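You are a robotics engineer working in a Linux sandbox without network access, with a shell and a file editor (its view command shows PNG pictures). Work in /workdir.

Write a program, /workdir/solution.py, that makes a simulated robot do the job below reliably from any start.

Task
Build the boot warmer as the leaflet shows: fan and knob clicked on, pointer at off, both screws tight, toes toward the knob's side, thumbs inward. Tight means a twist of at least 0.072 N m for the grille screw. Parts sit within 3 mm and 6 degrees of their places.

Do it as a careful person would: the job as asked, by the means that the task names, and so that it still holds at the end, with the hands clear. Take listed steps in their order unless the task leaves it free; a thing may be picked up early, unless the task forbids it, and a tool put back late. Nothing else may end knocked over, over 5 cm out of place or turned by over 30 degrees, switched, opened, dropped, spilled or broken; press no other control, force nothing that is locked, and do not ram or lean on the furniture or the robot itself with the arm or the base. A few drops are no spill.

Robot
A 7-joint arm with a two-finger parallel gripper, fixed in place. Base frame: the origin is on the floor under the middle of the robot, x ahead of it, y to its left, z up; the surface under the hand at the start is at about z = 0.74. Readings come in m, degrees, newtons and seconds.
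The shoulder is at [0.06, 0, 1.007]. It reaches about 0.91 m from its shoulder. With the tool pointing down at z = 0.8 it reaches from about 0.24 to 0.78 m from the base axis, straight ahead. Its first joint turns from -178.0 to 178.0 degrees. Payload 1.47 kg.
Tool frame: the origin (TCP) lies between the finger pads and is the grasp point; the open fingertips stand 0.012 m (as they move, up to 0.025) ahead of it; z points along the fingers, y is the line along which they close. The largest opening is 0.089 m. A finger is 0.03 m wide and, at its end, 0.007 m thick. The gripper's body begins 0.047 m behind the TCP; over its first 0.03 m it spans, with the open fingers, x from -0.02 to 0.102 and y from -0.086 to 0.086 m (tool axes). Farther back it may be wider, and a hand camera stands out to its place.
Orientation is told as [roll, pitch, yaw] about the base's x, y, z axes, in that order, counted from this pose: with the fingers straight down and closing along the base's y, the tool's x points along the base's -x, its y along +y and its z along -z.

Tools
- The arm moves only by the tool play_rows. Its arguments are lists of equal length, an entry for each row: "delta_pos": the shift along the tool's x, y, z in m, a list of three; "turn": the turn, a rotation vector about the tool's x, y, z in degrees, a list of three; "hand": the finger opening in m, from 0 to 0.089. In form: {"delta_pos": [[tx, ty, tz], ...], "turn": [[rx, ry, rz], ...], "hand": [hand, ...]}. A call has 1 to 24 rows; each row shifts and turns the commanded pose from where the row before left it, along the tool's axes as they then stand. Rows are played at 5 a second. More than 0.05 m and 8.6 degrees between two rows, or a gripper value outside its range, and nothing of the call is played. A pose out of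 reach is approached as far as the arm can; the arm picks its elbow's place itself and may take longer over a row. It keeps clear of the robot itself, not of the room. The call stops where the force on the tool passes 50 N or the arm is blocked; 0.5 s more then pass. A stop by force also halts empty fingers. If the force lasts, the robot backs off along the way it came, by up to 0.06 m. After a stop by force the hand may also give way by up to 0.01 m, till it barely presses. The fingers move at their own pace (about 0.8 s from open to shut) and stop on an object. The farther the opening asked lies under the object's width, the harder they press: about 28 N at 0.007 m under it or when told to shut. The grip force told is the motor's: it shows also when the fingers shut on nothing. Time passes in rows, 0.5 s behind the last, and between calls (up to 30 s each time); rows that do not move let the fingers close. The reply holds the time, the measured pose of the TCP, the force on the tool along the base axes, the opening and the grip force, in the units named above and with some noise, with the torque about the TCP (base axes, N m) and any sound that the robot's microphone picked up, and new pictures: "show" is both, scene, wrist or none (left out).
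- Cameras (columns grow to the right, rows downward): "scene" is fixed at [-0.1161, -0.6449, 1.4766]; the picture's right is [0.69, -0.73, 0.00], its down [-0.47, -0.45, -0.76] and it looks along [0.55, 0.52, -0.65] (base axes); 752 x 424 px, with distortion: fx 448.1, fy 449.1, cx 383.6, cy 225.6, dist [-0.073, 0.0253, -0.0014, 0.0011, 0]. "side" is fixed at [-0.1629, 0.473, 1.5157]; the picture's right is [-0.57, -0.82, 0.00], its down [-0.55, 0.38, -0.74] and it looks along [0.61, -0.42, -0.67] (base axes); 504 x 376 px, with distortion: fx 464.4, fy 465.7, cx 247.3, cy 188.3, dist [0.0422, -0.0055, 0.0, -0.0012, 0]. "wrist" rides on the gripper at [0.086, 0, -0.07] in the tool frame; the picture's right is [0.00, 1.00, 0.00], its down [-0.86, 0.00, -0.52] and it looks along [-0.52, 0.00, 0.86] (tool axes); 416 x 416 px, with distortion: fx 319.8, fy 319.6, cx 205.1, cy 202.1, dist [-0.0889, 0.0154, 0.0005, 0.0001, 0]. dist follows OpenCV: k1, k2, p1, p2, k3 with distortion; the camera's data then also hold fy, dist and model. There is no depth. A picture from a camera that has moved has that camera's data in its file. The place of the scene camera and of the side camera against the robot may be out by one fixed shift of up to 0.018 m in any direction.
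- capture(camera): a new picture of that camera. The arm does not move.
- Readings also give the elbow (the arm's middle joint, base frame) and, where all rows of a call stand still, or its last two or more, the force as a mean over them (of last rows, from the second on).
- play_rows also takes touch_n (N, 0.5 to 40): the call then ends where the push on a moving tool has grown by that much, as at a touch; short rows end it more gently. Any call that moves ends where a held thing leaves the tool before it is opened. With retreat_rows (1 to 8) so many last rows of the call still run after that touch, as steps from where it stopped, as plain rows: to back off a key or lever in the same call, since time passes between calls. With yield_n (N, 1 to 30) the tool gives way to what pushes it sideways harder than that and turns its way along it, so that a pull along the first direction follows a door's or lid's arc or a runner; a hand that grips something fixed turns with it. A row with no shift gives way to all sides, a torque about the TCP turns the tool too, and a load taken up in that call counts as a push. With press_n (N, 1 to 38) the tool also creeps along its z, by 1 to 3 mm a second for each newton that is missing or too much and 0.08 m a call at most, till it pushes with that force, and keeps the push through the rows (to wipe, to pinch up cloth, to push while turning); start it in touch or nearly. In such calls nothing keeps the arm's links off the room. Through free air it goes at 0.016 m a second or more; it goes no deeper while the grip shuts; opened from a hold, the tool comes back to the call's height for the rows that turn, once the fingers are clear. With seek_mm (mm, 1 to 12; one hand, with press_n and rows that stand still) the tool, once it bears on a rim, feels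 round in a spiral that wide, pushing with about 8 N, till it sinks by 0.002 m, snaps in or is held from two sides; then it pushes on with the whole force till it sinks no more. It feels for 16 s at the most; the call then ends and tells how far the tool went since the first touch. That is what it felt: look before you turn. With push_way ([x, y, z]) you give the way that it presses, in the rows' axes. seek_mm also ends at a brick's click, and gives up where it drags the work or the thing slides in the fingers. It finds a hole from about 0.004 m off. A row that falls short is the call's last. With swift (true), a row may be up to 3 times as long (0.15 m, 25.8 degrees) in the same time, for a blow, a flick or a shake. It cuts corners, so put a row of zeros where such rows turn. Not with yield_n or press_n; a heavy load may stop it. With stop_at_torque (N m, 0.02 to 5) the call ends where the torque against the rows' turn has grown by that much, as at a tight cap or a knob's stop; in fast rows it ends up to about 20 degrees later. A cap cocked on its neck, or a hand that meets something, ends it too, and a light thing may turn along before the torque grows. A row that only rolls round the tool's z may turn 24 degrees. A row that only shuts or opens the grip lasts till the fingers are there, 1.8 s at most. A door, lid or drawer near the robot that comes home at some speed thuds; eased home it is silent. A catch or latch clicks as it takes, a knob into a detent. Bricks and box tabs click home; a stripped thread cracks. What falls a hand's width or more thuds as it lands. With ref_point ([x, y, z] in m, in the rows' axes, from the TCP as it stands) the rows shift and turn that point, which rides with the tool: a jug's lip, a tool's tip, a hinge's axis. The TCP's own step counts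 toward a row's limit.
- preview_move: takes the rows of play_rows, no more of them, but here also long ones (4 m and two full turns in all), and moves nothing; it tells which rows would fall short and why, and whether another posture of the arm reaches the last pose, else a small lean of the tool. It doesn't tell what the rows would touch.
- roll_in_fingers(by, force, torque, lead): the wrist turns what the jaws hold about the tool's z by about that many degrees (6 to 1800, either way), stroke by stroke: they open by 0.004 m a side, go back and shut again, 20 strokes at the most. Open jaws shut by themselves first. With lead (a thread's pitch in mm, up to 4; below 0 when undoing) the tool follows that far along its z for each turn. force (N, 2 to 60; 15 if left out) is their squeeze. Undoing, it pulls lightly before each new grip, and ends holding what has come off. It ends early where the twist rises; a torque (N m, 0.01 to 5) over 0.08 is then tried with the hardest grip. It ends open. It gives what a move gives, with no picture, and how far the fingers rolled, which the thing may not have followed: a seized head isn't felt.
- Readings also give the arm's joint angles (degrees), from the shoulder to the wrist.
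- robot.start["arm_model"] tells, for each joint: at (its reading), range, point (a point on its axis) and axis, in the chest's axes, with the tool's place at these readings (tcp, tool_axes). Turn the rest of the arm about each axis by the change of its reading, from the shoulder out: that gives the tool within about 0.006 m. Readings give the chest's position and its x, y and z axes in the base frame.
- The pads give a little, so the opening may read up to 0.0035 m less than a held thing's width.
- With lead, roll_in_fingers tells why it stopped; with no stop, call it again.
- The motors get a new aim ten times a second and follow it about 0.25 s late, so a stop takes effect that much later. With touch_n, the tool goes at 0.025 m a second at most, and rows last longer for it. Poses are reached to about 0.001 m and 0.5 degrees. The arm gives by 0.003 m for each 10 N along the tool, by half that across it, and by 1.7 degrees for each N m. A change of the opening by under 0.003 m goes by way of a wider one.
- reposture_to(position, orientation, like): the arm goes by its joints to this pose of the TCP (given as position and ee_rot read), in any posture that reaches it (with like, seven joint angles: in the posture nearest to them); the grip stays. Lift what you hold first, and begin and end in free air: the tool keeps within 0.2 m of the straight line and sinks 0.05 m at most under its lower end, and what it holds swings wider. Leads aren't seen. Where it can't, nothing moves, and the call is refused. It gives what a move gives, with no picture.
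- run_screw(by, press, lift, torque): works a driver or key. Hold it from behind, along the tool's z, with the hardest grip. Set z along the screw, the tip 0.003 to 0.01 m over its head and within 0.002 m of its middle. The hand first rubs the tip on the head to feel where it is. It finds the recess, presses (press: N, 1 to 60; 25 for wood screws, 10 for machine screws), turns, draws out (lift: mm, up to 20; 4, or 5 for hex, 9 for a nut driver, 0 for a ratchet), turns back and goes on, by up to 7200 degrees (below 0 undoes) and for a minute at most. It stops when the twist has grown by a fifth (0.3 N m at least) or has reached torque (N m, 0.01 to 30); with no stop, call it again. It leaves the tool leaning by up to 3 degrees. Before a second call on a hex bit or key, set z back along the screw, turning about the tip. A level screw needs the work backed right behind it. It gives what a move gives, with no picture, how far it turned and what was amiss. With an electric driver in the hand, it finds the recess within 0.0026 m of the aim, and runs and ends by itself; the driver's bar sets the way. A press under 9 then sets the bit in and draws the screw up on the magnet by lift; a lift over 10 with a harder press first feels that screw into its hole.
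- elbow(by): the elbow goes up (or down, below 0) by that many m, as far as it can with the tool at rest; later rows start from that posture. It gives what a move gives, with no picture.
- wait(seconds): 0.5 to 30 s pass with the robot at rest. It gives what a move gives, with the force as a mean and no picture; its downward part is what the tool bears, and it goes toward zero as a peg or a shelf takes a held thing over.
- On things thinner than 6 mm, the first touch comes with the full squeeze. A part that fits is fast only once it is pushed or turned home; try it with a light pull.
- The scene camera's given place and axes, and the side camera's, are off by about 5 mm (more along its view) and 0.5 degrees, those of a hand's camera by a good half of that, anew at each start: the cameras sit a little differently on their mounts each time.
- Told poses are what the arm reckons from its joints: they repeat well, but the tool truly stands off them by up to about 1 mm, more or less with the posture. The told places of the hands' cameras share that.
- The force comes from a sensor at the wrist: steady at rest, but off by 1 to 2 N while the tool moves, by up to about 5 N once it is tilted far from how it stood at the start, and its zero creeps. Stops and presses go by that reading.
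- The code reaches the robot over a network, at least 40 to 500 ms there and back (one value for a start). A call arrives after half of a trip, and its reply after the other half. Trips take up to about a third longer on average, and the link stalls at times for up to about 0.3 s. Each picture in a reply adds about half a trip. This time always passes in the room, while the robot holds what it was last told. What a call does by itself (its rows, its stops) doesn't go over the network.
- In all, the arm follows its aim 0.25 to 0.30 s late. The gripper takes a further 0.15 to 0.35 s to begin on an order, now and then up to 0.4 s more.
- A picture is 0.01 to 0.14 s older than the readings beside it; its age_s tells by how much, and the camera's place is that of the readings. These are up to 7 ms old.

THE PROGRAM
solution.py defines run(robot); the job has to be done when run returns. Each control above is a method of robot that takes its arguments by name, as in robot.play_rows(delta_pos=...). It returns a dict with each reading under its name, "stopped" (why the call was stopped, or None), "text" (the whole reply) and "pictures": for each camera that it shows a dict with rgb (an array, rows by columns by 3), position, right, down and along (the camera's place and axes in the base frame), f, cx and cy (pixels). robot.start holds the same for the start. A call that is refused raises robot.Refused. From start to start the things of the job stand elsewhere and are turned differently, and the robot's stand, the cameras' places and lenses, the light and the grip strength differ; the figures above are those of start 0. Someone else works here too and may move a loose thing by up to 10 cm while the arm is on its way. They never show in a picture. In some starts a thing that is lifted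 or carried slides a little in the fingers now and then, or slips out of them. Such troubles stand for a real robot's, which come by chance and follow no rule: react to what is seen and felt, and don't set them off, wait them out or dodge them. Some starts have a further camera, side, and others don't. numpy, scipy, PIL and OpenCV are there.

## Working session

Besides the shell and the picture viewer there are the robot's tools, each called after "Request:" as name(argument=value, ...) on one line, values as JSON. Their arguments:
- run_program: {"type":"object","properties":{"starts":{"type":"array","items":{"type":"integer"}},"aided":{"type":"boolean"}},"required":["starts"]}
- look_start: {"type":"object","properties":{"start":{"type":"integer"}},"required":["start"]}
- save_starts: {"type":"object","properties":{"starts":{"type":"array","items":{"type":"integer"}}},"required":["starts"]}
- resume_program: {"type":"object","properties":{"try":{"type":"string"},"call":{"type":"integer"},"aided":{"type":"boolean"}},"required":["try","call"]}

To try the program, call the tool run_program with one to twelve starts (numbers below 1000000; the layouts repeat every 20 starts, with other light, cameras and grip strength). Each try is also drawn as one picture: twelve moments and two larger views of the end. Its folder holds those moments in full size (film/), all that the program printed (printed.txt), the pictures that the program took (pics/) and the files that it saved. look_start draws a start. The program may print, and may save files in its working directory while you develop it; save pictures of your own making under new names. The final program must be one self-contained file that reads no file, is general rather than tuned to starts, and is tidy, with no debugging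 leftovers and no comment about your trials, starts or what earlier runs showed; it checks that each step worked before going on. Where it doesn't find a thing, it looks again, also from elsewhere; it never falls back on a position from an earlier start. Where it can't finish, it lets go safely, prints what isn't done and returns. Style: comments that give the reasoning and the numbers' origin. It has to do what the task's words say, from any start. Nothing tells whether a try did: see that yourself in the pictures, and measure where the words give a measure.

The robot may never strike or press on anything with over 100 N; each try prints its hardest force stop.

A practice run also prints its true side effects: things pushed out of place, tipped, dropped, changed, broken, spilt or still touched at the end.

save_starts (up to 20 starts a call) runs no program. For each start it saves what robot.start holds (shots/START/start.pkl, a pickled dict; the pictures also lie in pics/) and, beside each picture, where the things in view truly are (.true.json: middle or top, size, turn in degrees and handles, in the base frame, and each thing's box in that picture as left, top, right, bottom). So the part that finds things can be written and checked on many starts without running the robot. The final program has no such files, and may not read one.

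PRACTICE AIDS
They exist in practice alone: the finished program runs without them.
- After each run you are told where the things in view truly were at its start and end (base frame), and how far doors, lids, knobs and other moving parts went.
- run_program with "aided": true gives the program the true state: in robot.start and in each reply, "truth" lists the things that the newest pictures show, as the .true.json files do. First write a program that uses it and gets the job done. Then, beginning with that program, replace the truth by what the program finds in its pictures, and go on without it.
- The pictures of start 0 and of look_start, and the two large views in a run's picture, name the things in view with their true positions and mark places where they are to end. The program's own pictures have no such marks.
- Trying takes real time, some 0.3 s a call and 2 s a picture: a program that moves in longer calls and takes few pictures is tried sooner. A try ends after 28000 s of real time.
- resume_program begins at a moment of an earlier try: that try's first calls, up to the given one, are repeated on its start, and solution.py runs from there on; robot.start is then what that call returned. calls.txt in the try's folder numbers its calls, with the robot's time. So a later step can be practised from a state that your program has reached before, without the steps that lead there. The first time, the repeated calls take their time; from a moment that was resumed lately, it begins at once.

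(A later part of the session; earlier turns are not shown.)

```bash
cd /workdir; cat src/d_parts.py
```

```text
# ---------------------------------------------------------------- the kit
# All sizes are in mm, measured from close pictures of the parts. A part's origin is the middle of its foot.

TABLE = 0.74
DECK = 55 * MM  # the base's top over the bench


class Grip:
    """Two opposite faces for the pads: the line of closing (degrees from the part's x), the width between
    the faces, their span sideways and upward, and how far their middle lies along the line of closing.
    Faces that are not firm are rounded; they serve to move a part on the bench, but not to fit it."""

    def __init__(self, way, width, span, height, middle=0.0, cost=0.0, firm=True):
        self.axis = rotation([0, 0, way])[:, 0]
        self.width, self.cost, self.firm = width * MM, cost, firm
        sideways = np.cross(UP, self.axis)
        self.face = MM * np.array([middle * self.axis + s * sideways + z * UP
                                   for s in np.linspace(*span, 9) for z in np.linspace(*height, 13)])
        self.size = MM * np.array([span[1] - span[0], height[1] - height[0]])


def round_grips(width, height):
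    return [Grip(way, width, (-1, 1), height) for way in range(0, 180, 30)]


class Kind:
    """A sort of thing. turns is how often it looks the same in one turn (0: round), and tinted lists
    the solids that show its colour. stands are the poses in which it is laid out on the bench."""

    def __init__(self, name, count, colour, shape, turns, grips=(), tinted=None, stands=(np.eye(4),), body=None,
                 reversible=False):
        self.name, self.count, self.colour, self.shape, self.turns = name, count, colour, shape, turns
        self.grips, self.stands, self.body, self.reversible = grips, list(stands), body or shape, reversible
        self.tinted = range(len(shape.solids)) if tinted is None else tinted

    def falls(self):
        """The other poses in which it can come to rest: on those faces of its hull that hold its middle lowest."""
        planes = Solid(self.shape.corners).planes
        heights = -(planes[:, :3] @ self.shape.middle + planes[:, 3])
        taken, found = [-stand[2, :3] for stand in self.stands], []
        for index in np.argsort(heights):
            down = planes[index, :3]
            if heights[index] > heights[planes[:, :3] @ down > np.cos(np.radians(25))].min() + 1e-6:
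                continue
            twins = [rotation([0, 0, turn]) @ down for turn in np.arange(0, 360, 360 / (self.turns or 36))]
            twins += [twin * [1, -1, -1] for twin in twins] * self.reversible
            if all(angle_between(twin, other) > 20 for twin in twins for other in taken):
                taken.append(down)
                axes = Rotation.align_vectors([-UP], [down])[0].as_matrix()
                found.append(pose(UP * -(self.shape.corners @ axes[2]).min(), axes))
        return found


def tube_kind(name, width, depth, height):
    shape = Shape([loft(*[oblong(width - inset, depth - inset, z, 3.5)
                          for inset, z in [(2, 0), (0, 3.5), (0, height - 3.5), (2, height)]])],
                  [Mark(oblong(width - 6.8, depth - 6.8, z), 1, facing) for z, facing in [(height, 1), (0, -1)]])
    return Kind(name, 2, "grey", shape, 2, reversible=True,
                grips=[Grip(90, depth, (4 - width / 2, width / 2 - 4), (4, height - 4)),
                       Grip(0, width, (4 - depth / 2, depth / 2 - 4), (4, height - 4))])


def driver_section(diameter, behind):
    return circle(diameter, -behind, steps=16)


FAN = Kind("fan wheel", 1, "grey", Shape(
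    [loft(circle(16, 0), circle(16, 23), circle(14, 24))]
    + [Solid(carry(spin(turn), np.vstack([oblong(17.6, 1.5, 0.5, x=15.8, y=3), oblong(17.6, 1.5, 10.2, x=15.8, y=-3)])))
       for turn in range(0, 360, 60)]), 6, round_grips(16, (12, 23)))
FILTER = Kind("filter pad", 1, "green", Shape(
    [loft(*[oblong(side, side, z) for side, z in [(54.4, 0), (58, 1.8), (58, 14.2), (54.4, 16)]])]), 4,
    [Grip(way, 58, (-27, 27), (2, 14)) for way in (0, 90)], reversible=True)
GRILLE = Kind("grille", 1, "grey", Shape(
    [block(66, 66, 0, 12), block(22, 108, 0, 4), block(8, 36, 12, 25)],
    [Mark(oblong(58, 4.4, 12, y=8.9 * slot)) for slot in range(-3, 4)] + [Mark(circle(6.2, 4, y=y)) for y in (-44, 44)]),
    2, [Grip(0, 8, (-17, 17), (13, 24)), Grip(90, 36, (-3, 3), (13, 24), cost=1.5),
        Grip(0, 66, (-31, 31), (1, 11), cost=1.5)])
# A screw stands on its tip, on the bench or 7 mm higher in a hole of the wooden block.
SCREW = Kind("screw", 2, "grey", Shape([loft(circle(8.7, 16), circle(8.7, 18.3), circle(6, 20)), cylinder(4.8, 0, 16)]),
             0, round_grips(8.7, (14.5, 18.5)))
IN_BLOCK = 7 * MM
# The knob's pointer is the white bar toward its -x.
KNOB = Kind("knob", 1, "orange", Shape([loft(circle(32, 0), circle(32, 18.3), circle(30, 20))],
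                                       [Mark(oblong(14, 4, 20, x=-8.8), -1)]), 1, round_grips(32, (2, 18)))
POD = Kind("scent pod", 2, "purple", Shape([block(40, 30, 0, 12), block(6, 16, 12, 36)]), 2,
           [Grip(0, 6, (-7, 7), (22, 35)), Grip(90, 16, (-2, 2), (22, 35), cost=0.5),
            Grip(90, 30, (-18, 18), (1, 11), cost=1), Grip(0, 40, (-13, 13), (1, 11), cost=1)])
BOOT_TUBE = tube_kind("boot tube", 40, 30, 110)
GLOVE_TUBE = tube_kind("glove tube", 25, 19, 65)
COLLAR = Kind("drip collar", 2, "blue", Shape([block(58, 50, 0, 12, 4)],
                                              [Mark(oblong(51.6, 43.6, 12)), Mark(oblong(41.5, 31.5, 0), facing=-1)]), 2,
              [Grip(90, 50, (-25, 25), (1, 11)), Grip(0, 58, (-21, 21), (1, 11))])
# The boot nozzle's toe is toward its -y, the glove nozzle's thumb toward its +x.
BOOT = Kind("boot nozzle", 2, "orange", Shape(
    [block(46, 36, 0, 24, 1.5), loft(oblong(46, 36, 24, 1.5), oblong(47.2, 52.3, 42, 13.6, y=-5.8),
                                     oblong(32.8, 61, 55.8, 16.3, y=-21.7), oblong(27.3, 32.3, 60, 10.5, y=-32))],
    [Mark(oblong(2, 18, 60, x=x, y=-31.7), 1) for x in (-6, 0, 6)]), 1,
    [Grip(0, 47, (-16, 14), (10, 44)), Grip(90, 72.6, (-5, 5), (40, 57), middle=-15.9, cost=4, firm=False)])
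GLOVE = Kind("glove nozzle", 2, "yellow", Shape(
    [block(30.5, 26, 0, 19.2, 1.5),
     loft(oblong(30.5, 26, 19.2, 1.5), oblong(38, 17.8, 44.3, 4.7), oblong(28.9, 10.3, 64.5, 2), oblong(17.3, 8.2, 70, 3.5)),
     loft(*[carry(pose(np.array(end) * MM, rotation([0, 40.5, 0])), circle(11, 0, steps=12))
            for end in [(14.5, 0, 29), (29.3, 0, 46.3)]])]), 1,
    [Grip(90, 26, (-13, 13), (2, 19)), Grip(0, 52.5, (-3, 3), (39, 47), middle=7.2, cost=4, firm=False)])
# The driver's origin is where the shaft leaves the handle, and its z runs to the tip. Neck and cap are yellow.
# It lies on handle and tip, which sets its axis 13.3 mm high and 3.2 degrees downhill.
SHAFT = 101 * MM
DRIVER = Kind("screwdriver", 1, "yellow", Shape(
    [loft(*[driver_section(*section) for section in sections]) for sections in [
        [(19.4, 0), (26.4, 5), (24, 22)], [(33, 83), (32, 92), (26.7, 97.5), (13.6, 100.5)],
        [(24, 22), (31.8, 44), (33, 83)], [(1, -101), (5.5, -96), (5.5, 0)]]]), 1,
    tinted=(0, 1), stands=[pose(UP * 13.3 * MM, rotation([0, 93.2, 0]))])
BLOCK = Kind("wooden block", 1, "pale", Shape([block(80, 36, 0, 16, 4)], [Mark(circle(4.6, 16, x), 1) for x in (-20, 20)]), 2)

# Large things are looked for first, so that a piece of one is not taken for a small one.
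LOOSE_KINDS = [BOOT, GLOVE, DRIVER, FILTER, COLLAR, POD, KNOB, BOOT_TUBE, GRILLE, FAN, GLOVE_TUBE, BLOCK, SCREW]

# The base's origin is the middle of its top; its knob is toward -y. The fingers can enter the fan's pocket.
BOOT_SOCKETS, GLOVE_SOCKETS = [(-92, 51), (92, 51)], [(-92, -40), (92, -40)]
POCKET, SCREW_HOLES, KNOB_SHAFT = (0, 15), [(0, -29), (0, 59)], (0, -66)
BASE = Kind("base", 1, "dark", Shape(
    [block(270, 180, -55, 0, 14)],
    [Mark(oblong(40.8, 30.8, 0, 0, *at), 1) for at in BOOT_SOCKETS] + [Mark(oblong(25.8, 19.8, 0, 0, *at), 1) for at in GLOVE_SOCKETS]
    + [Mark(oblong(58.8, 58.8, 0, 0, *POCKET), 1)]), 1,
    body=Shape([block(106, 180, -55, 0, x=x) for x in (-82, 82)] + [block(58, 76, -55, 0, y=-52), block(58, 46, -55, 0, y=67),
                                                                    block(58, 58, -55, -33, y=15)]))
# The leaflet is an A3 card that leans back by 30 degrees; its origin is the middle of its lower edge.
LEAN = np.tan(np.radians(30))
LEAFLET = Kind("leaflet", 1, "grey", Shape([loft(oblong(420, 3, 0, y=1.5), oblong(420, 3, 257, y=1.5 + 257 * LEAN))]), 1,
               body=Shape([loft(oblong(424, 220, 0, y=108), oblong(424, 70, 262, y=33 + 262 * LEAN))]))
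```

```bash
cd /workdir; cat src/e_find.py src/f_arm.py
```

```text
# ---------------------------------------------------------------- finding things

CELL = 5 * MM
CHART = np.stack(np.meshgrid(np.arange(-0.5, 1.1, CELL), np.arange(-1.0, 1.1, CELL)), -1)  # a plan of the room's near part


def chart(pictures, z, colour):
    """How a colour shows on the level z in plan: its mean and its best over the pictures that see each cell."""
    points = np.dstack([CHART, np.full(CHART.shape[:2], z)])
    total, count, best = np.zeros((3,) + CHART.shape[:2], np.float32)
    for picture in pictures:
        pixels = picture.project(points)
        ahead = unit(points - picture.eye) @ picture.frame[:3, 2] > 0.65
        seen = ahead * (picture.sample(picture.clear, pixels) > 0)
        value = seen * picture.sample(picture.likeness(colour), pixels)
        total, count, best = total + value, count + seen, np.maximum(best, value)
    return np.where(count > 0, total / np.maximum(count, 1), 0.5), np.where(count > 0, best, 0.5)


def best_match(probes, yaws, allowed):
    """The level pose at which sets of probe points (plan, points) read most from their plans, and the mean reading."""
    best = (-np.inf, None)
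    for yaw in yaws:
        total = 0
        for plan, points in probes:
            cells = np.round(carry(spin(yaw), points)[:, :2] / CELL).astype(int)
            half = np.abs(cells).max()
            kernel = np.zeros((2 * half + 1,) * 2, np.float32)
            np.add.at(kernel, (cells[:, 1] + half, cells[:, 0] + half), 1 / len(cells) / len(probes))
            total = total + cv2.filter2D(plan.astype(np.float32), -1, kernel)
        cell = np.unravel_index(np.argmax(total * allowed), allowed.shape)
        if total[cell] > best[0]:
            best = (total[cell], spin(yaw, [*CHART[cell], TABLE]))
    return best[::-1]


def around(outline, spacing=CELL):
    return along_edges(Mark(outline).ends, spacing)[0]


def sight_base(pictures):
    """The base's rough pose, but for a half turn: a dark oblong with wood all round. Also how well that fits, up to 1."""
    top = np.vstack([around(oblong(270 - inset, 180 - inset, 0)) for inset in (20, 50, 110)])
    probes = [(chart(pictures, TABLE + DECK, "dark")[0], top),
              (chart(pictures, TABLE + DECK, "wood")[1], around(oblong(300, 210, 0)))]
    frame, match = best_match(probes, range(0, 180, 4), np.linalg.norm(CHART, axis=2) < 0.85)
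    return shifted(frame, DECK * UP), match


def find_base(pictures, others=()):
    """The base's pose from the hand's pictures; the sockets tell which way round it stands."""
    rough = sight_base(pictures)[0]
    return max((fit(BASE.shape, rough @ spin(turn), pictures, reaches=(10, 6, 4, 3, 2), others=others) for turn in (0, 180)),
               key=lambda found: found[1])


def find_leaflet(pictures, base):
    """The leaflet's pose: a leaning oblong that hides the wood, somewhere behind the base."""
    across = np.linspace(-0.2, 0.2, 60)
    probes = [(chart(pictures, TABLE, "wood")[1], np.array([[x, -0.012, 0] for x in across]))]
    for height in (0.01, 0.06, 0.12):
        wood = chart(pictures, TABLE + height, "wood")[0]
        probes += [(1 - wood, np.array([[x, height * LEAN, 0] for x in across])),
                   (wood, np.array([[x, height * LEAN, 0] for x in (-0.23, -0.22, 0.22, 0.23)]))]
    outward = unit(base[:2, 3])
    behind = (CHART - base[:2, 3]) @ outward
    frame, _ = best_match(probes, heading(outward) - 90 + np.arange(-40, 41, 2), (behind > 0.1) & (behind < 0.45))
    return fit(LEAFLET.shape, frame, pictures, reaches=(6, 4, 3, 2))


def calibrate(pictures, base):
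    """Where the hand camera truly sits against its told place, and the base's pose, from views of the base."""
    mount = np.eye(4)
    # The camera is off by about 3 mm and 0.3 degrees; so much costs as much as a third of a pixel.
    stiffness = np.array([1e4] * 3 + [4e3] * 3 + [1.0] * 3)
    for reach in (8, 6, 4, 3, 2, 2):
        edges = [Edges(picture, BASE.shape, base, reach) for picture in pictures]

        def misses(step):
            for picture in pictures:
                picture.frame = picture.told @ nudged(mount, step[:6])
            return np.concatenate([e.misses(nudged(base, step[6:] @ LEVEL)) for e in edges])

        step = robust_step(misses, np.concatenate([e.weights for e in edges]), 9, max(0.4, reach / 5), stiffness)
        misses(step)
        mount, base = nudged(mount, step[:6]), nudged(base, step[6:] @ LEVEL)
    return mount, base


class Thing:
    def __init__(self, kind, frame, score=1.0):
        self.kind, self.frame, self.score = kind, frame, score
        self.fitted = False  # whether it has been built in

    @property
    def middle(self):
        return carry(self.frame, self.kind.shape.middle)


def stamp(picture, kind, frame):
    """A thing drawn small: the corner of its patch in the picture, where it shows its colour, and a ring round it."""
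    pixels = [picture.project(carry(frame, solid.corners)) for solid in kind.shape.solids]
    corner = np.floor(np.vstack(pixels).min(0)).astype(int) - 5
    size = np.ceil(np.vstack(pixels).max(0)).astype(int) + 6 - corner
    patch = np.zeros(size[::-1], np.uint8)
    eye = carry(inverse(frame), picture.eye)
    outlines = [(outline, 2 if index in kind.tinted else 1) for index, outline in enumerate(pixels)]
    outlines += [(picture.project(carry(frame, mark.ends[:, 0])), 1) for mark in kind.shape.marks
                 if (eye[2] - mark.ends[0, 0, 2]) * mark.facing > 0]
    for outline, value in outlines:
        cv2.fillConvexPoly(patch, cv2.convexHull(((outline - corner) * 8).round().astype(np.int32)), value, shift=3)
    return corner, patch == 2, (cv2.dilate(patch, np.ones((9, 9), np.uint8)) > 0) & (patch == 0)


def window(image, corner, shape, outside):
    """A patch of an image, which may reach over its border."""
    shift = np.float32([[1, 0, -corner[0]], [0, 1, -corner[1]]])
    return cv2.warpAffine(image, shift, tuple(map(int, shape[::-1])), flags=cv2.INTER_NEAREST, borderValue=outside)


def colour_match(kind, frame, pictures, open_masks):
    """How much of a thing's outline its colour fills, less how much of the ring round it, where the masks are open."""
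    sums = np.zeros(4)
    for picture, mask in zip(pictures, open_masks):
        corner, inside, ring = stamp(picture, kind, frame)
        value = window(picture.likeness(kind.colour), corner, inside.shape, 0)
        counted = window(mask, corner, inside.shape, 0) > 0
        sums += [value[inside & counted].sum(), (inside & counted).sum(), value[ring & counted].sum(), (ring & counted).sum()]
        sums[1] += 0.15 * (inside & ~counted).sum()  # what is hidden is poor evidence
    return sums[0] / max(sums[1], 1) - sums[2] / max(sums[3], 1)


def guesses(picture, mask, kind, rests, level):
    """Rough poses of a kind in one picture: its drawing, at every turn, is slid over each patch of its colour."""
    value = np.where(mask > 0, picture.likeness(kind.colour), 0.3).astype(np.float32)
    patches = cv2.morphologyEx(np.uint8(value > 0.5), cv2.MORPH_CLOSE, np.ones((3, 3), np.uint8))
    _, _, stats, centres = cv2.connectedComponentsWithStats(patches)
    found = []
    for (left, top, width, height, area), centre in zip(stats[1:], centres[1:]):
        for rest in rests if area >= 5 else ():
            tinted = np.vstack([kind.shape.solids[index].corners for index in kind.tinted[:1 if kind is DRIVER else None]])
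            anchor = (tinted.min(0) + tinted.max(0)) / 2
            z = level + carry(rest, anchor)[2]
            spot = picture.on_level(centre, z)[0]
            if np.linalg.norm(spot - picture.eye) > 0.7:
                continue
            upright = rest[2, 2] > 0.99
            period = 360 / kind.turns if upright and kind.turns else 1 if upright else 360
            peaks = []
            for yaw in np.arange(0, period, 12):
                turned = spin(yaw) @ rest
                frame = shifted(turned, spot - carry(turned, anchor))
                corner, inside, ring = stamp(picture, kind, frame)
                if not 0.2 * inside.sum() < area < 5 * inside.sum() + 60:
                    if yaw == 0 and not 0.1 * inside.sum() < area < 10 * inside.sum() + 60:
                        break
                    continue
                play = np.array([width, height]) // 2 + 3
                scores = cv2.matchTemplate(window(value, corner - play, np.add(inside.shape, 2 * play[::-1]), 0.3),
                                           np.float32(inside / inside.sum() - ring / ring.sum()), cv2.TM_CCORR)
                _, score, _, at = cv2.minMaxLoc(scores)
                peaks.append((score, yaw, shifted(frame, picture.on_level(centre + at - play, z)[0] - spot)))
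            kept = []
            for score, yaw, frame in sorted(peaks, key=lambda peak: -peak[0]):
                if score > 0.2 and len(kept) < 2 and all(abs(wrap(yaw - other, period)) > 0.24 * period for other in kept):
                    kept.append(yaw)
                    found.append((score, frame))
    return found


class Bench:
    """What is known to stand on the bench."""

    def __init__(self, base, leaflet, pictures):
        self.base, self.leaflet, self.things = Thing(BASE, base), Thing(LEAFLET, leaflet), []
        # The bench top is the hull of the wood that adjoins the base.
        self.bare = chart(pictures, TABLE, "wood")[1] > 0.6
        _, labels = cv2.connectedComponents(cv2.morphologyEx(np.uint8(self.bare), cv2.MORPH_OPEN, np.ones((3, 3), np.uint8)))
        near = np.bincount(labels[np.linalg.norm(CHART - base[:2, 3], axis=2) < 0.3])
        cells = CHART[np.isin(labels, 1 + np.flatnonzero(near[1:] > 100))]
        self.top = Solid([[x, y, z] for x, y in cells[ConvexHull(cells).vertices] for z in (TABLE - 1, TABLE + 1)])

    def all(self, but=()):
        return [thing for thing in [self.base, self.leaflet] + self.things if thing not in but]

    def shapes(self, but=()):
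        return [(thing.kind.shape, thing.frame) for thing in self.all(but)]

    def of(self, kind):
        return [thing for thing in self.things if thing.kind is kind]

    def unexplained(self, picture, but=(), held=()):
        """1 where a picture shows the bench top and no known thing."""
        if "bench" not in picture.cache:
            grid = np.dstack(np.meshgrid(*[np.arange(1.5, size, 4) for size in picture.size]))
            over = self.top.distance(picture.on_level(grid, TABLE + 0.01)).reshape(grid.shape[:2]) < 0
            picture.cache["bench"] = cv2.resize(np.uint8(over), None, fx=4, fy=4)[:picture.size[1], :picture.size[0]]
        known = np.zeros_like(picture.clear)
        for shape, frame in self.shapes(but) + list(held):
            for solid in shape.solids:
                picture.paint(known, carry(frame, solid.corners))
        return picture.clear & picture.cache["bench"] & (1 - cv2.dilate(known, np.ones((5, 5), np.uint8)))

    def judge(self, kind, frame, pictures, masks, but=(), freedom=LEVEL, reaches=(5, 3, 2)):
        """A rough pose refined in the pictures that show it, as a thing with a score up to 1."""
        used = [index for index, picture in enumerate(pictures) if picture.shows(carry(frame, kind.shape.skin)).mean() > 0.5]
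        used = sorted(used, key=lambda index: np.linalg.norm(pictures[index].eye - frame[:3, 3]))[:4]
        if not used:
            return Thing(kind, frame, 0.0)
        pictures, masks = [pictures[index] for index in used], [masks[index] for index in used]
        frame, share = fit(kind.shape, frame, pictures, freedom, reaches, self.shapes(but))
        return Thing(kind, frame, np.sqrt(share * max(colour_match(kind, frame, pictures, masks), 0)))

    def in_view(self, thing, picture):
        """The share of a thing that a picture can show, and a mask of the pixels that tell about it."""
        points = carry(thing.frame, thing.kind.shape.skin[::3])
        seen, harmless = picture.shows(points), [thing]
        for other in self.all(but=[thing]):
            hidden, back = np.zeros(len(points), bool), inverse(other.frame)
            if picture.overlap(thing.kind.shape, thing.frame, other.kind.shape, other.frame):
                for solid in other.kind.shape.solids:
                    hidden |= solid.hides(carry(back, picture.eye), carry(back, points), -MM)
            seen &= ~hidden
            if other.kind is BLOCK or (hidden.mean() < 0.1 and other.kind.colour != thing.kind.colour):
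                harmless.append(other)
        return seen.mean(), self.unexplained(picture, harmless)

    def review(self, picture, target=None):
        """Brings the loose things that a close picture shows up to date, and forgets those that have gone.

        Gives the forgotten ones. The target must be borne out, or it is forgotten too.
        """
        gone = []
        for thing in [thing for thing in self.things if not thing.fitted]:
            if thing is not target and np.linalg.norm(thing.middle - picture.eye) > 0.36:
                continue
            share, mask = self.in_view(thing, picture)
            if share < 0.75 and thing is not target:
                continue
            # A part that looks nearly the same from behind is also tried the other way round.
            starts = [turned(thing, turn) for turn in ((0, 180) if thing is target and thing.kind in (GLOVE, KNOB) else (0,))]
            again = max((self.judge(thing.kind, start, [picture], [mask], [thing], reaches=(8, 5, 3, 2)) for start in starts),
                        key=lambda found: found.score)
            if again.score > 0.4:
                thing.frame, thing.score = again.frame, again.score
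            elif thing is target or again.score < 0.15:
                gone.append(thing)
        self.things = [thing for thing in self.things if thing not in gone]
        return gone

    def move_base(self, frame):
        for thing in self.things:
            if thing.fitted:
                thing.frame = frame @ inverse(self.base.frame) @ thing.frame
        self.base.frame = frame

    def missing(self):
        return [kind for kind in LOOSE_KINDS if len(self.of(kind)) < kind.count]

    def clashes(self, thing):
        """Whether a thing would stand out of the arm's reach, off the bench or inside another."""
        points = carry(thing.frame, np.vstack([thing.kind.shape.corners, thing.kind.shape.middle]))
        return np.linalg.norm(thing.middle - SHOULDER) > 0.96 or self.top.distance(thing.middle) > 0 or any(
            other.kind.body.distance(carry(inverse(other.frame), points)).min() < -4 * MM
            for other in self.all() if {other.kind, thing.kind} != {BLOCK, SCREW})

    def search(self, pictures, kinds, fallen=False):
        """Adds what the pictures show of missing things, as laid out or also as they may have fallen, on bench or base."""
        for kind in kinds:
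            blocks, found = self.of(BLOCK) if kind is SCREW else [], []
            for level, under in [(TABLE, blocks)] + [(TABLE + DECK, [self.base])] * fallen:
                masks = [self.unexplained(picture, under) for picture in pictures]
                rough = [guess for picture, mask in zip(pictures, masks)
                         for guess in guesses(picture, mask, kind, kind.stands + kind.falls * fallen, level)]
                if level == TABLE:
                    rough += [(1.0, holder.frame @ pose([x * MM, 0, IN_BLOCK])) for holder in blocks for x in (-20, 20)]
                else:
                    rough = [(score, frame) for score, frame in rough
                             if BASE.shape.distance(carry(inverse(self.base.frame) @ frame, kind.shape.middle) * [1, 1, 0] - MM * UP) < 0]
                tried = []
                for _, frame in sorted(rough, key=lambda guess: -guess[0]):
                    if len(tried) < (50 if fallen else 16) and not any(alike(kind, frame, other) for other in tried):
                        tried.append(frame)
                        found.append(self.judge(kind, frame, pictures, masks))
            for thing in sorted(found, key=lambda thing: -thing.score):
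                if thing.score > 0.4 and len(self.of(kind)) < kind.count and not self.clashes(thing) \
                        and all(np.linalg.norm(thing.middle - other.middle) > 0.008 for other in self.of(kind)):
                    self.things.append(thing)


def turned(thing, by):
    """A thing's pose, turned about the upright through its middle."""
    return spin(by, thing.middle) @ pose(-thing.middle) @ thing.frame


def twins(kind):
    """The poses, in its own frame, in which a thing looks the same."""
    turns = [spin(turn) for turn in np.arange(0, 360, 360 / (kind.turns or 12))]
    over = pose(2 * kind.shape.middle[2] * UP, rotation([180, 0, 0]))
    return turns + [turn @ over for turn in turns] * kind.reversible


def alike(kind, one, other, shift=4 * MM, turn=15):
    """Whether two poses of a thing are much the same."""
    if np.linalg.norm(carry(one, kind.shape.middle) - carry(other, kind.shape.middle)) > shift:
        return False
    between = (inverse(one) @ other)[:3, :3]
    return max(np.sum(twin[:3, :3] * between) for twin in twins(kind)) > 1 + 2 * np.cos(np.radians(turn))
# ---------------------------------------------------------------- the arm

DOWN = np.diag([-1.0, 1.0, -1.0])  # the tool's axes at roll, pitch and yaw 0


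def tool_axes(yaw, tilt=0.0):
    """The tool with its camera toward yaw, and its fingers swung that way by tilt from straight down."""
    return rotation([0, 0, yaw + 180]) @ DOWN @ rotation([0, tilt, 0])


def azimuth(point):
    return heading(np.asarray(point) - SHOULDER)


def blend(one, other, share):
    """The pose a share of the way from one pose to another."""
    turn = rotation_vector(one[:3, :3].T @ other[:3, :3])
    return pose(one[:3, 3] + share * (other[:3, 3] - one[:3, 3]), one[:3, :3] @ rotation(share * turn))


def gap_between(one, other):
    """The distance and the angle between two poses."""
    return np.linalg.norm(one[:3, 3] - other[:3, 3]), np.linalg.norm(rotation_vector(one[:3, :3].T @ other[:3, :3]))


class Chain:
    """The arm's kinematics, from the robot's own model."""

    def __init__(self, start):
        model = start["arm_model"]
        chest = pose(start["chest position"], np.array(start["chest axes"]).T)
        self.at, self.limits = np.array(model["at"]), np.array(model["range"])
        self.points, self.axes = carry(chest, model["point"]), unit(np.array(model["axis"]) @ chest[:3, :3].T)
        self.tool = chest @ pose(model["tcp"], Rotation.from_matrix(np.array(model["tool_axes"]).T).as_matrix())

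    def forward(self, joints):
        """The tool's pose, and each joint's point and axis."""
        moved, points, axes = np.eye(4), [], []
        for point, axis, change in zip(self.points, self.axes, joints - self.at):
            points.append(moved[:3, :3] @ point + moved[:3, 3])
            axes.append(moved[:3, :3] @ axis)
            turn = rotation(axis * change)
            moved = moved @ pose(point - turn @ point, turn)
        return moved @ self.tool, np.array(points), np.array(axes)

    def solve(self, tool, like=None):
        """Joint angles for a pose, with the elbow up and clear of the joints' ends, or None; near like, if given."""
        wrist = carry(tool, [0, 0, -0.247])
        if np.linalg.norm(wrist - SHOULDER) > 0.725:  # upper arm, forearm and the wrist's offset together
            return None
        facing = azimuth(wrist)
        roll = wrap(facing - heading(np.cross(UP, tool[:3, 1])))
        # The third joint stays at 0, unless swinging the elbow out is what keeps the last joint off its end.
        seeds = [] if like is None else [like.copy()]
        seeds += [np.array([facing - swing, 10, swing, 95, 0, 65, roll], float)
                  for swing in ((0, 30, -30, 60, -60) if abs(roll) > 140 else (0,))]
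        free = [0, 1, 3, 4, 5, 6]
        for joints in seeds:
            for _ in range(30):
                reached, points, axes = self.forward(joints)
                turn = cv2.Rodrigues(tool[:3, :3] @ reached[:3, :3].T)[0].ravel()
                miss = np.r_[tool[:3, 3] - reached[:3, 3], 0.3 * turn]
                if np.linalg.norm(miss) < 1e-4:
                    joints[6] = wrap(joints[6])
                    # The elbow is straight at 23 degrees.
                    if joints[3] > 40 and np.all(np.abs(joints - self.limits.mean(1)) < np.ptp(self.limits, axis=1) / 2 - 12):
                        return joints
                    break
                slopes = np.vstack([np.cross(axes, reached[:3, 3] - points).T, 0.3 * axes.T])[:, free]
                step = slopes.T @ np.linalg.solve(slopes @ slopes.T + 1e-4 * np.eye(6), miss)
                joints[free] += np.degrees(step) * min(1, 0.4 / np.abs(step).max())
        return None

    def links(self, joints):
        """Points along the forearm and the wrist, which are about 0.11 m thick."""
        tool, points, _ = self.forward(joints)
        flange = carry(tool, [0, 0, -0.247])
        return np.vstack([np.linspace(points[3], points[5], 9), np.linspace(points[5], flange, 3)])


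def strain(joints):
    """How awkward a posture is: a wrist rolled far, an elbow nearly straight or swung out, a wrist nearly in line."""
    return (ramp(abs(joints[6]), 110, 165) + 2 * ramp(joints[3], 60, 40) + ramp(abs(joints[2]), 0, 20)
            + ramp(abs(joints[5]), 25, 5) + ramp(abs(joints[4]), 60, 110))


class Arm:
    """The robot's controls. aim is the commanded pose, which the rows count from, and tool is the measured one."""

    def __init__(self, robot):
        self.robot, self.chain = robot, Chain(robot.start)
        self.mount = np.eye(4)  # the hand camera's true pose against its told one
        self.note(robot.start)
        self.aim, self.hand = self.tool, min(self.opening, WIDE_OPEN)
        self.heard = ""

    def note(self, reply):
        self.reply = reply
        self.tool = pose(reply["position"], Rotation.from_euler("xyz", reply["ee_rot"], degrees=True).as_matrix() @ DOWN)
        self.opening, self.joints = reply["opening"], np.array(reply["joint angles"])

    def look(self):
        picture = Picture(self.robot.capture(camera="wrist")["pictures"]["wrist"], self.tool, self.opening)
        picture.frame = picture.told @ self.mount
        return picture

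    def move(self, goal, touch=None, stride=0.04, rest=0):
        """Goes straight to a pose, stopping where the push grows by touch N. Tells whether it got there."""
        start = self.aim
        length, angle = gap_between(start, goal)
        count = int(max(1, np.ceil(length / stride), np.ceil(angle / 8)))
        poses = [blend(start, goal, min(row / count, 1)) for row in range(count + rest + 1)]
        steps = [inverse(before) @ after for before, after in zip(poses, poses[1:])]
        for first in range(0, len(steps), 24):
            rows = steps[first:first + 24]
            self.note(self.robot.play_rows(delta_pos=[row[:3, 3].tolist() for row in rows],
                                           turn=[rotation_vector(row[:3, :3]).tolist() for row in rows],
                                           hand=[float(self.hand)] * len(rows), **({"touch_n": touch} if touch else {})))
            self.heard += "".join(line for line in self.reply["text"].split("\n") if line.startswith("heard"))
            if self.reply["stopped"]:
                self.aim = self.tool
                if "on the row's line" in self.reply["text"] and length > MM:
                    share = (self.tool[:3, 3] - start[:3, 3]) @ (goal[:3, 3] - start[:3, 3]) / length ** 2
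                    self.aim = blend(start, goal, share)
                return False
        length, angle = gap_between(self.tool, goal)
        arrived = length < 6 * MM and angle < 3
        self.aim = goal if arrived else self.tool
        return arrived

    def settle(self):
        """Takes the pose where the tool stands as its aim, so that it presses no more."""
        self.move(self.tool)

    def grip(self, opening):
        self.hand = float(np.clip(opening, 0, WIDE_OPEN))
        self.move(self.aim, rest=2)

    def swing(self, goal, joints):
        """Goes by the joints to a pose in free air. Tells whether it got there."""
        angles = Rotation.from_matrix(goal[:3, :3] @ DOWN).as_euler("xyz", degrees=True)
        try:
            self.note(self.robot.reposture_to(position=goal[:3, 3].tolist(), orientation=angles.tolist(), like=joints.tolist()))
        except self.robot.Refused:
            return False
        arrived = not self.reply["stopped"] and gap_between(self.tool, goal)[0] < 6 * MM
        self.aim = goal if arrived else self.tool
        return arrived
```

```bash
cd /workdir; cat src/g_plan.py src/h_steps.py
```

```text
# ---------------------------------------------------------------- room, grasps and paths

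FAR = 0.03  # more room than this makes no difference
SQUEEZE = 9 * MM  # asked this far under a thing's width, the fingers press their hardest


class Space:
    """The bench top and some things as obstacles."""

    def __init__(self, things):
        solids = [(solid, thing.frame) for thing in things for solid in thing.kind.body.solids]
        self.planes = [solid.planes @ inverse(frame) for solid, frame in solids]
        corners = [carry(frame, solid.corners) for solid, frame in solids]
        self.low, self.high = np.array([c.min(0) for c in corners]), np.array([c.max(0) for c in corners])

    def room(self, points, extra=0.0):
        """The least room that points have, when each needs some extra."""
        least, columns = min(FAR, points[:, 2].min() - extra - TABLE), np.ascontiguousarray(points.T)
        margin = max(least, 0) + extra
        for index in np.flatnonzero(np.all((self.low - margin < columns.max(1)) & (self.high + margin > columns.min(1)), 1)):
            near = np.all((columns > self.low[index, :, None] - margin) & (columns < self.high[index, :, None] + margin), 0)
            if near.any():
                planes = self.planes[index]
                least = min(least, (planes[:, :3] @ columns[:, near] + planes[:, 3:]).max(0).min() - extra)
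        return least

    def hand_room(self, tool, opening):
        return min(self.room(carry(tool, points), extra) for points, extra in hand_points(round(opening / MM)))


class Grasp:
    """A way to hold a thing: hold is the thing's pose in the tool frame."""

    def __init__(self, width, hold, cost):
        self.width, self.hold, self.cost = width, hold, cost
        self.gap = 6 * MM  # between each pad and the thing as the hand comes down

    def tool(self, frame):
        return frame @ inverse(self.hold)

    @property
    def opening(self):
        return min(self.width + 2 * self.gap, WIDE_OPEN)


def grasps(kind, frame, floor, firm):
    """Families of grasps on a thing where it rests, the best first. A family shares the tool's direction.

    floor is the least height over the thing's foot that the fingers may come to, or None.
    """
    families = []
    sideways, deep = (grid.ravel() for grid in np.meshgrid(np.arange(-12, 12.1, 1.5) * MM, np.arange(-51, 51.1, 1.5) * MM))
    for grip, side in itertools.product(kind.grips, (1, -1)):
        closing = side * frame[:3, :3] @ grip.axis
        if abs(closing[2]) > 0.35 or (firm and not grip.firm):
            continue
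        steepest = unit(-UP + closing * closing[2])
        centre, tip = grip.face.mean(0), tip_depth(grip.width)
        for tilt in (0, 15, -15, 25, -25, 35, -35, 45, -45, 55, -55):
            axes = frame[:3, :3].T @ np.stack([np.cross(closing, steepest), closing, steepest], 1) @ rotation([0, tilt, 0])
            face, skin = (grip.face - centre) @ axes, (kind.shape.skin - centre) @ axes
            # Each choice sets the middle of the fingertips' ends sideways and deep from the middle of the face.
            ends = np.stack([sideways, 0 * deep, deep], 1)
            corners = np.array([[x, y * (grip.width / 2 + 0.013), 0] for x in (-PAD_HALF_WIDTH, PAD_HALF_WIDTH) for y in (-1, 1)])
            lowest = centre + (ends[:, None] + corners) @ axes.T
            clearance = carry(frame, lowest)[..., 2].min(1) - carry(frame, kind.shape.corners)[:, 2].min()
            usable = (clearance > 2.4 * MM) & (lowest[..., 2].min(1) > (-1 if floor is None else floor))
            ends, clearance = ends[usable], clearance[usable]
            across, short = face[:, 0] - ends[:, :1], ends[:, 2:] - face[:, 2]
            touched = (np.abs(across) < PAD_HALF_WIDTH - MM) & (short > 0) & (short < PAD_LENGTH - 4 * MM)
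            full = min(1, 2 * PAD_HALF_WIDTH / grip.size[0]) * min(1, 0.036 / grip.size[1])
            cover = np.minimum(touched.mean(1) / full, 1)
            ends, clearance, touched, cover = (values[cover > 0.25] for values in (ends, clearance, touched, cover))
            patch = centre + (touched @ face / touched.sum(1, keepdims=True)) @ axes.T
            # Best is much of the pads on the faces, over the thing's axis, low down, and with the tool upright.
            cost = (grip.cost + abs(tilt) / 12 + 4 * (1 - cover) + np.linalg.norm((patch - centre)[:, :2], axis=1) / 0.005
                    + np.abs(ends[:, 0]) / 0.02 + patch[:, 2] / 0.05 + 0.15 * np.maximum(ends[:, 2] - face[:, 2].max(), 0) / MM
                    + ramp(clearance, 5 * MM, 2 * MM))
            # The thing must miss the palm. Between the fingers it has less room behind the pads, where the links
            # lean inward to 13 mm from the middle.
            proud, inward = np.abs(skin[:, 1]) > grip.width / 2 + 1.2 * MM, np.abs(skin[:, 1]) > 12 * MM
            deepest = np.where(proud, -2 * MM, np.where(inward, PAD_LENGTH + 8 * MM, tip - PALM - 4 * MM))
            family, kept = [], np.full((1, 3), np.inf)
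            for index in np.argsort(cost):
                end = ends[index]
                between = np.abs(skin[:, 0] - end[0]) < np.where(proud, PAD_HALF_WIDTH + 2 * MM, 0.025)
                if np.abs(kept - end).sum(1).min() > (2 + len(family) / 4) * MM and not np.any(between & (end[2] - skin[:, 2] > deepest)):
                    kept = np.vstack([kept, end])
                    family.append(Grasp(grip.width, inverse(pose(centre + axes @ (end - tip * UP), axes)), cost[index]))
                    if len(family) == 16:
                        break
            families += [family] if family else []
    return sorted(families, key=lambda family: family[0].cost)


def backed(tool, by):
    return tool @ pose(-by * UP)


def raised(tool, by):
    return shifted(tool, by * UP)


def tilt_of(tool):
    return angle_between(tool[:3, 2], -UP)


# A way to take a thing to a goal. It is let go short of the goal by so much; skew is how far the hand is turned
# from square to the thing, which the closing fingers then turn to themselves.
Transfer = collections.namedtuple("Transfer", "cost thing grasp goal short skew", defaults=(None, None, None, 0.0, 0.0))
NO_WAY = Transfer(np.inf)
LOOK = 0.085  # the last look at a thing is from this far behind the grasp


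class Planner:
    """Chooses grasps and paths that keep the hand, the arm and what it holds clear of the things on the bench."""

    def __init__(self, chain, bench):
        self.chain, self.bench = chain, bench

    def reach_cost(self, tools, space):
        """How awkward the arm is in a run of poses; infinite if it cannot take them in one posture, or has no room."""
        solved = []
        for tool in tools:
            joints = self.chain.solve(tool, solved[-1] if solved else None)
            if joints is None or space.room(self.chain.links(joints), 0.06) < 0.005:
                return np.inf
            solved.append(joints)
        return max(map(strain, solved)) if np.ptp(solved, axis=0).max() < 70 else np.inf

    @staticmethod
    def pick_room(grasp, frame, space, spare=0.0):
        """The hand's room on its way in and up. Sets the grasp's gap to share the room between both sides of the fingers."""
        tool, best = grasp.tool(frame), (-np.inf, 0)
        for gap in np.array([6, 4.5, 3]) * MM + spare:
            least = space.hand_room(tool, min(grasp.width + 2 * gap, WIDE_OPEN))
            if least > best[0] + 0.5 * MM:
                best = (least, gap)
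            if least > 2.3 * MM or least < -2 * MM:
                break
        least, grasp.gap = best
        for way in [backed(tool, by) for by in (0.015, 0.035, 0.06, LOOK)] + [raised(tool, by) for by in (0.02, 0.05)]:
            if least > 0:
                least = min(least, space.hand_room(way, grasp.opening))
        return least

    @staticmethod
    def lowest(grasp, goal, slack, space):
        """How far above a goal a held thing must be let go for the hand to have room, and that room."""
        tool, opening, short = grasp.tool(goal), grasp.width + 6 * MM, 0.0
        while (least := space.hand_room(raised(tool, short), opening)) < 1.2 * MM and short + 1.2 * MM - least < slack:
            short += max(1.5 * MM - least, MM)
        for by in (0.02, 0.045, 0.08):
            if least > 0:
                least = min(least, space.hand_room(raised(tool, short + by), opening))
        return short, least

    def transfer(self, thing, goals, slack=0.0, floor=None, firm=True, ignore=(), skew=0.0, best=NO_WAY):
        """The best way to take a thing to one of the goals, if it beats the best so far."""
        space, frame = Space(self.bench.all(but=(thing, *ignore))), turned(thing, skew)
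        for family in grasps(thing.kind, frame, floor, firm):
            # No way is free of all faults, so what could be better by less than a sixth is not worked out.
            if family[0].cost >= 0.85 * best.cost:
                break
            tool = family[0].tool(frame)
            ends = [(goal, family[0].tool(goal)) for goal in goals]
            ends = [(goal, end, tilt_of(end) / 15 + abs(skew) / 5) for goal, end in ends if tilt_of(end) < 56]
            ends = [entry for entry in ends if family[0].cost + entry[2] < 0.85 * best.cost]
            pick_cost = self.reach_cost([tool, backed(tool, LOOK), raised(tool, 0.05)], space) if ends else np.inf
            for goal, end, cost in ends if pick_cost < np.inf else ():
                if family[0].cost + cost + pick_cost >= 0.85 * best.cost or space.hand_room(raised(end, slack), 0) < -0.025:
                    continue
                cost += pick_cost + self.reach_cost([end, raised(end, 0.1)], space)
                for grasp in family:
                    if grasp.cost + cost >= 0.85 * best.cost:
                        break
                    short, place_room = self.lowest(grasp, goal, slack, space)
                    if place_room > MM and (least := self.pick_room(grasp, frame, space, 0.4 * MM * abs(skew))) > 1.5 * MM:
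                        total = (grasp.cost + cost + short / 0.02 + ramp(place_room, 2.4 * MM, MM)
                                 + 2 * ramp(least, 2.4 * MM, 1.5 * MM) + ramp(grasp.gap, 6 * MM, 3 * MM))
                        if total < best.cost:
                            best = Transfer(total, thing, grasp, goal, short, skew)
        return best

    def to_seat(self, thing, seat, ignore=(), best=NO_WAY):
        return self.transfer(thing, seat.goals(self.bench.base.frame), seat.slack, seat.floor, ignore=ignore, best=best)

    def free_spots(self, thing, keep_free):
        """Places in easy reach where the bench was seen bare and there is most room, the best first."""
        cells = CHART[::2, ::2][cv2.erode(np.uint8(self.bench.bare), np.ones((9, 9), np.uint8))[::2, ::2] > 0]
        points = np.c_[cells, np.full(len(cells), TABLE + 5 * MM)]
        reach = np.linalg.norm(cells - SHOULDER[:2], axis=1)
        points, reach = points[(reach > 0.3) & (reach < 0.7)], reach[(reach > 0.3) & (reach < 0.7)]
        clear = np.min([other.kind.body.distance(carry(inverse(other.frame), points))
                        for other in self.bench.all(but=[thing]) + keep_free] + [-self.bench.top.distance(points)], 0)
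        merit, spots = np.minimum(clear, 0.09) - 0.15 * np.abs(reach - 0.48) - 0.02 * np.linalg.norm(points - thing.middle, axis=1), []
        for index in np.argsort(-merit):
            if clear[index] > thing.kind.shape.radius / 2 + 0.025 and all(np.linalg.norm(points[index] - spot) > 0.07 for spot in spots):
                spots.append(points[index])
                if len(spots) == 3:
                    break
        return spots

    def set_down(self, thing, rest, spot, yaw):
        """A thing's pose when it lies in one of its rests at a spot."""
        frame = spin(yaw, [0, 0, TABLE]) @ rest
        return shifted(frame, (spot - carry(frame, thing.kind.shape.middle)) * [1, 1, 0])

    def to_bench(self, thing, keep_free, onward=None):
        """A way to a free spot. onward(stand-in) tells what it would cost to go on from there."""
        for spot in self.free_spots(thing, keep_free):
            for rests in (thing.kind.stands, thing.kind.falls):
                goals = [self.set_down(thing, rest, spot, azimuth(spot) + yaw) for rest in rests for yaw in range(0, 360, 30)]
                for skew in (0, 12, -12, 24, -24):
                    left = list(goals)
                    while left and (way := self.transfer(thing, left, firm=False, skew=skew)).grasp:
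                        if onward is None or onward(Thing(thing.kind, way.goal)) < np.inf:
                            return way
                        left = [goal for goal in left if goal is not way.goal]
        return NO_WAY

    def has_room(self, space, tool, joints, opening, load, margin):
        """Whether hand, arm and load (points in the tool frame, or None) keep a margin from everything."""
        return (space.hand_room(tool, opening) > margin and (load is None or space.room(carry(tool, load)) > margin)
                and (joints is None or space.room(self.chain.links(joints), 0.06) > 0))

    def line_is_free(self, space, start, end, opening, load):
        """Whether a straight move away from a tight place has room; the farther on, the more it needs."""
        length, angle = gap_between(start, end)
        return all(self.has_room(space, blend(start, end, share), None, opening, load, min(share * length - 0.02, MM))
                   for share in np.linspace(0, 1, 2 + int(length / 0.015 + angle / 6))[1:])

    def aloft(self, tool, opening, load, joints=None):
        """Poses above a pose, with their joint angles, that can be reached from it in a straight line; the nearest first.

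        In them the hand and its load are above the tallest loose part, wherever that may have been put meanwhile.
        """
        space, own = Space(self.bench.all()), self.chain.solve(tool) if joints is None else joints
        points = np.vstack([points for points, _ in hand_points(round(opening / MM))] + ([] if load is None else [load]))
        needed = max(TABLE + 0.13 - carry(tool, points)[:, 2].min(), 0)
        inward = unit((SHOULDER - tool[:3, 3]) * [1, 1, 0])
        for rise in needed + np.array([0, 0.05, 0.1, 0.17]):
            # Backing along the fingers keeps the place in the camera's view.
            ways = [backed(tool, -rise / tool[2, 2])] if load is None and tilt_of(tool) < 47 else []
            for above in ways + [shifted(tool, rise * UP + pull * inward) for pull in (0, 0.03, 0.07, 0.12, 0.2)]:
                solved = self.chain.solve(above, own)
                if solved is not None and (own is None or np.abs(solved - own).max() < 80) \
                        and self.has_room(space, above, solved, opening, load, 0.016) \
                        and self.line_is_free(space, tool, above, opening, load):
                    yield above, solved
                    break

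    def routes(self, joints, goal, opening, load):
        """Lists of (pose, joints) that lead by the joints to above a goal: straight over, or by poses near the robot."""
        space, start = Space(self.bench.all()), self.chain.forward(joints)[0]

        def is_free(stops):
            angles = [joints] + [stop[1] for stop in stops]
            between = [one + share * (other - one) for one, other in zip(angles, angles[1:])
                       for share in np.linspace(0, 1, 3 + int(np.abs(other - one).max() / 4))[1:-1]]
            return all(self.has_room(space, self.chain.forward(at)[0], at, opening, load, 0.012) for at in between)

        def near_robot(facing):
            via = pose(SHOULDER + spin(facing)[:3, 0] * 0.42 + 0.1 * UP, tool_axes(facing))
            return via, self.chain.solve(via)

        first, last, ends = azimuth(start[:3, 3]), azimuth(goal[:3, 3]), []
        for end in self.aloft(goal, opening, load):
            ends.append(end)
            if is_free([end]):
                yield [end]
        for vias in ([near_robot((first + last) / 2)], [near_robot(first), near_robot(last)]):
            yield from (vias + [end] for end in ends if is_free(vias + [end]))
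# ---------------------------------------------------------------- the leaflet's steps

class Seat:
    """A part's place on the base, in mm from the middle of its top: where the foot ends up and where it first meets
    its mate, which way it is turned, and by how much it may drop home where the hand cannot follow it."""

    def __init__(self, kind, at, foot, entry, yaw=0, slack=0, floor=None, clicks=False):
        self.kind, self.frame = kind, spin(yaw, np.array([*at, foot]) * MM)
        self.depth, self.slack, self.clicks = (entry - foot) * MM, slack * MM, clicks
        self.floor = None if floor is None else floor * MM  # the fingers must stay so high over the foot
        self.thing = None

    def goals(self, base):
        same = twins(SCREW if self.kind is FAN else self.kind)  # the fan may go on at any turn
        return [base @ self.frame @ twin for twin in same]


def leaflet_steps():
    """The seats in the leaflet's order. A screw's seat is where it stands on its thread, before it is turned."""
    return [Seat(FAN, POCKET, -35, -20, clicks=True), Seat(FILTER, POCKET, -8, 0, floor=9.2), Seat(GRILLE, POCKET, 0, 8),
            *[Seat(SCREW, at, -6.7, 4, floor=12.5) for at in SCREW_HOLES],
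            Seat(KNOB, KNOB_SHAFT, 0, 12, clicks=True),  # its pointer is then toward -x, where OFF is printed
            *[Seat(POD, at, -31, 0, slack=12, floor=21) for at in BOOT_SOCKETS],
            *[Seat(BOOT_TUBE, at, -19, 0, floor=21) for at in BOOT_SOCKETS],
            *[Seat(COLLAR, at, 0, 91, slack=26) for at in BOOT_SOCKETS],
            *[Seat(BOOT, at, 72, 91) for at in BOOT_SOCKETS],
            *[Seat(GLOVE_TUBE, at, -22, 0, floor=24) for at in GLOVE_SOCKETS],
            *[Seat(GLOVE, at, 27, 43, yaw) for at, yaw in zip(GLOVE_SOCKETS, (0, 180))]]
```

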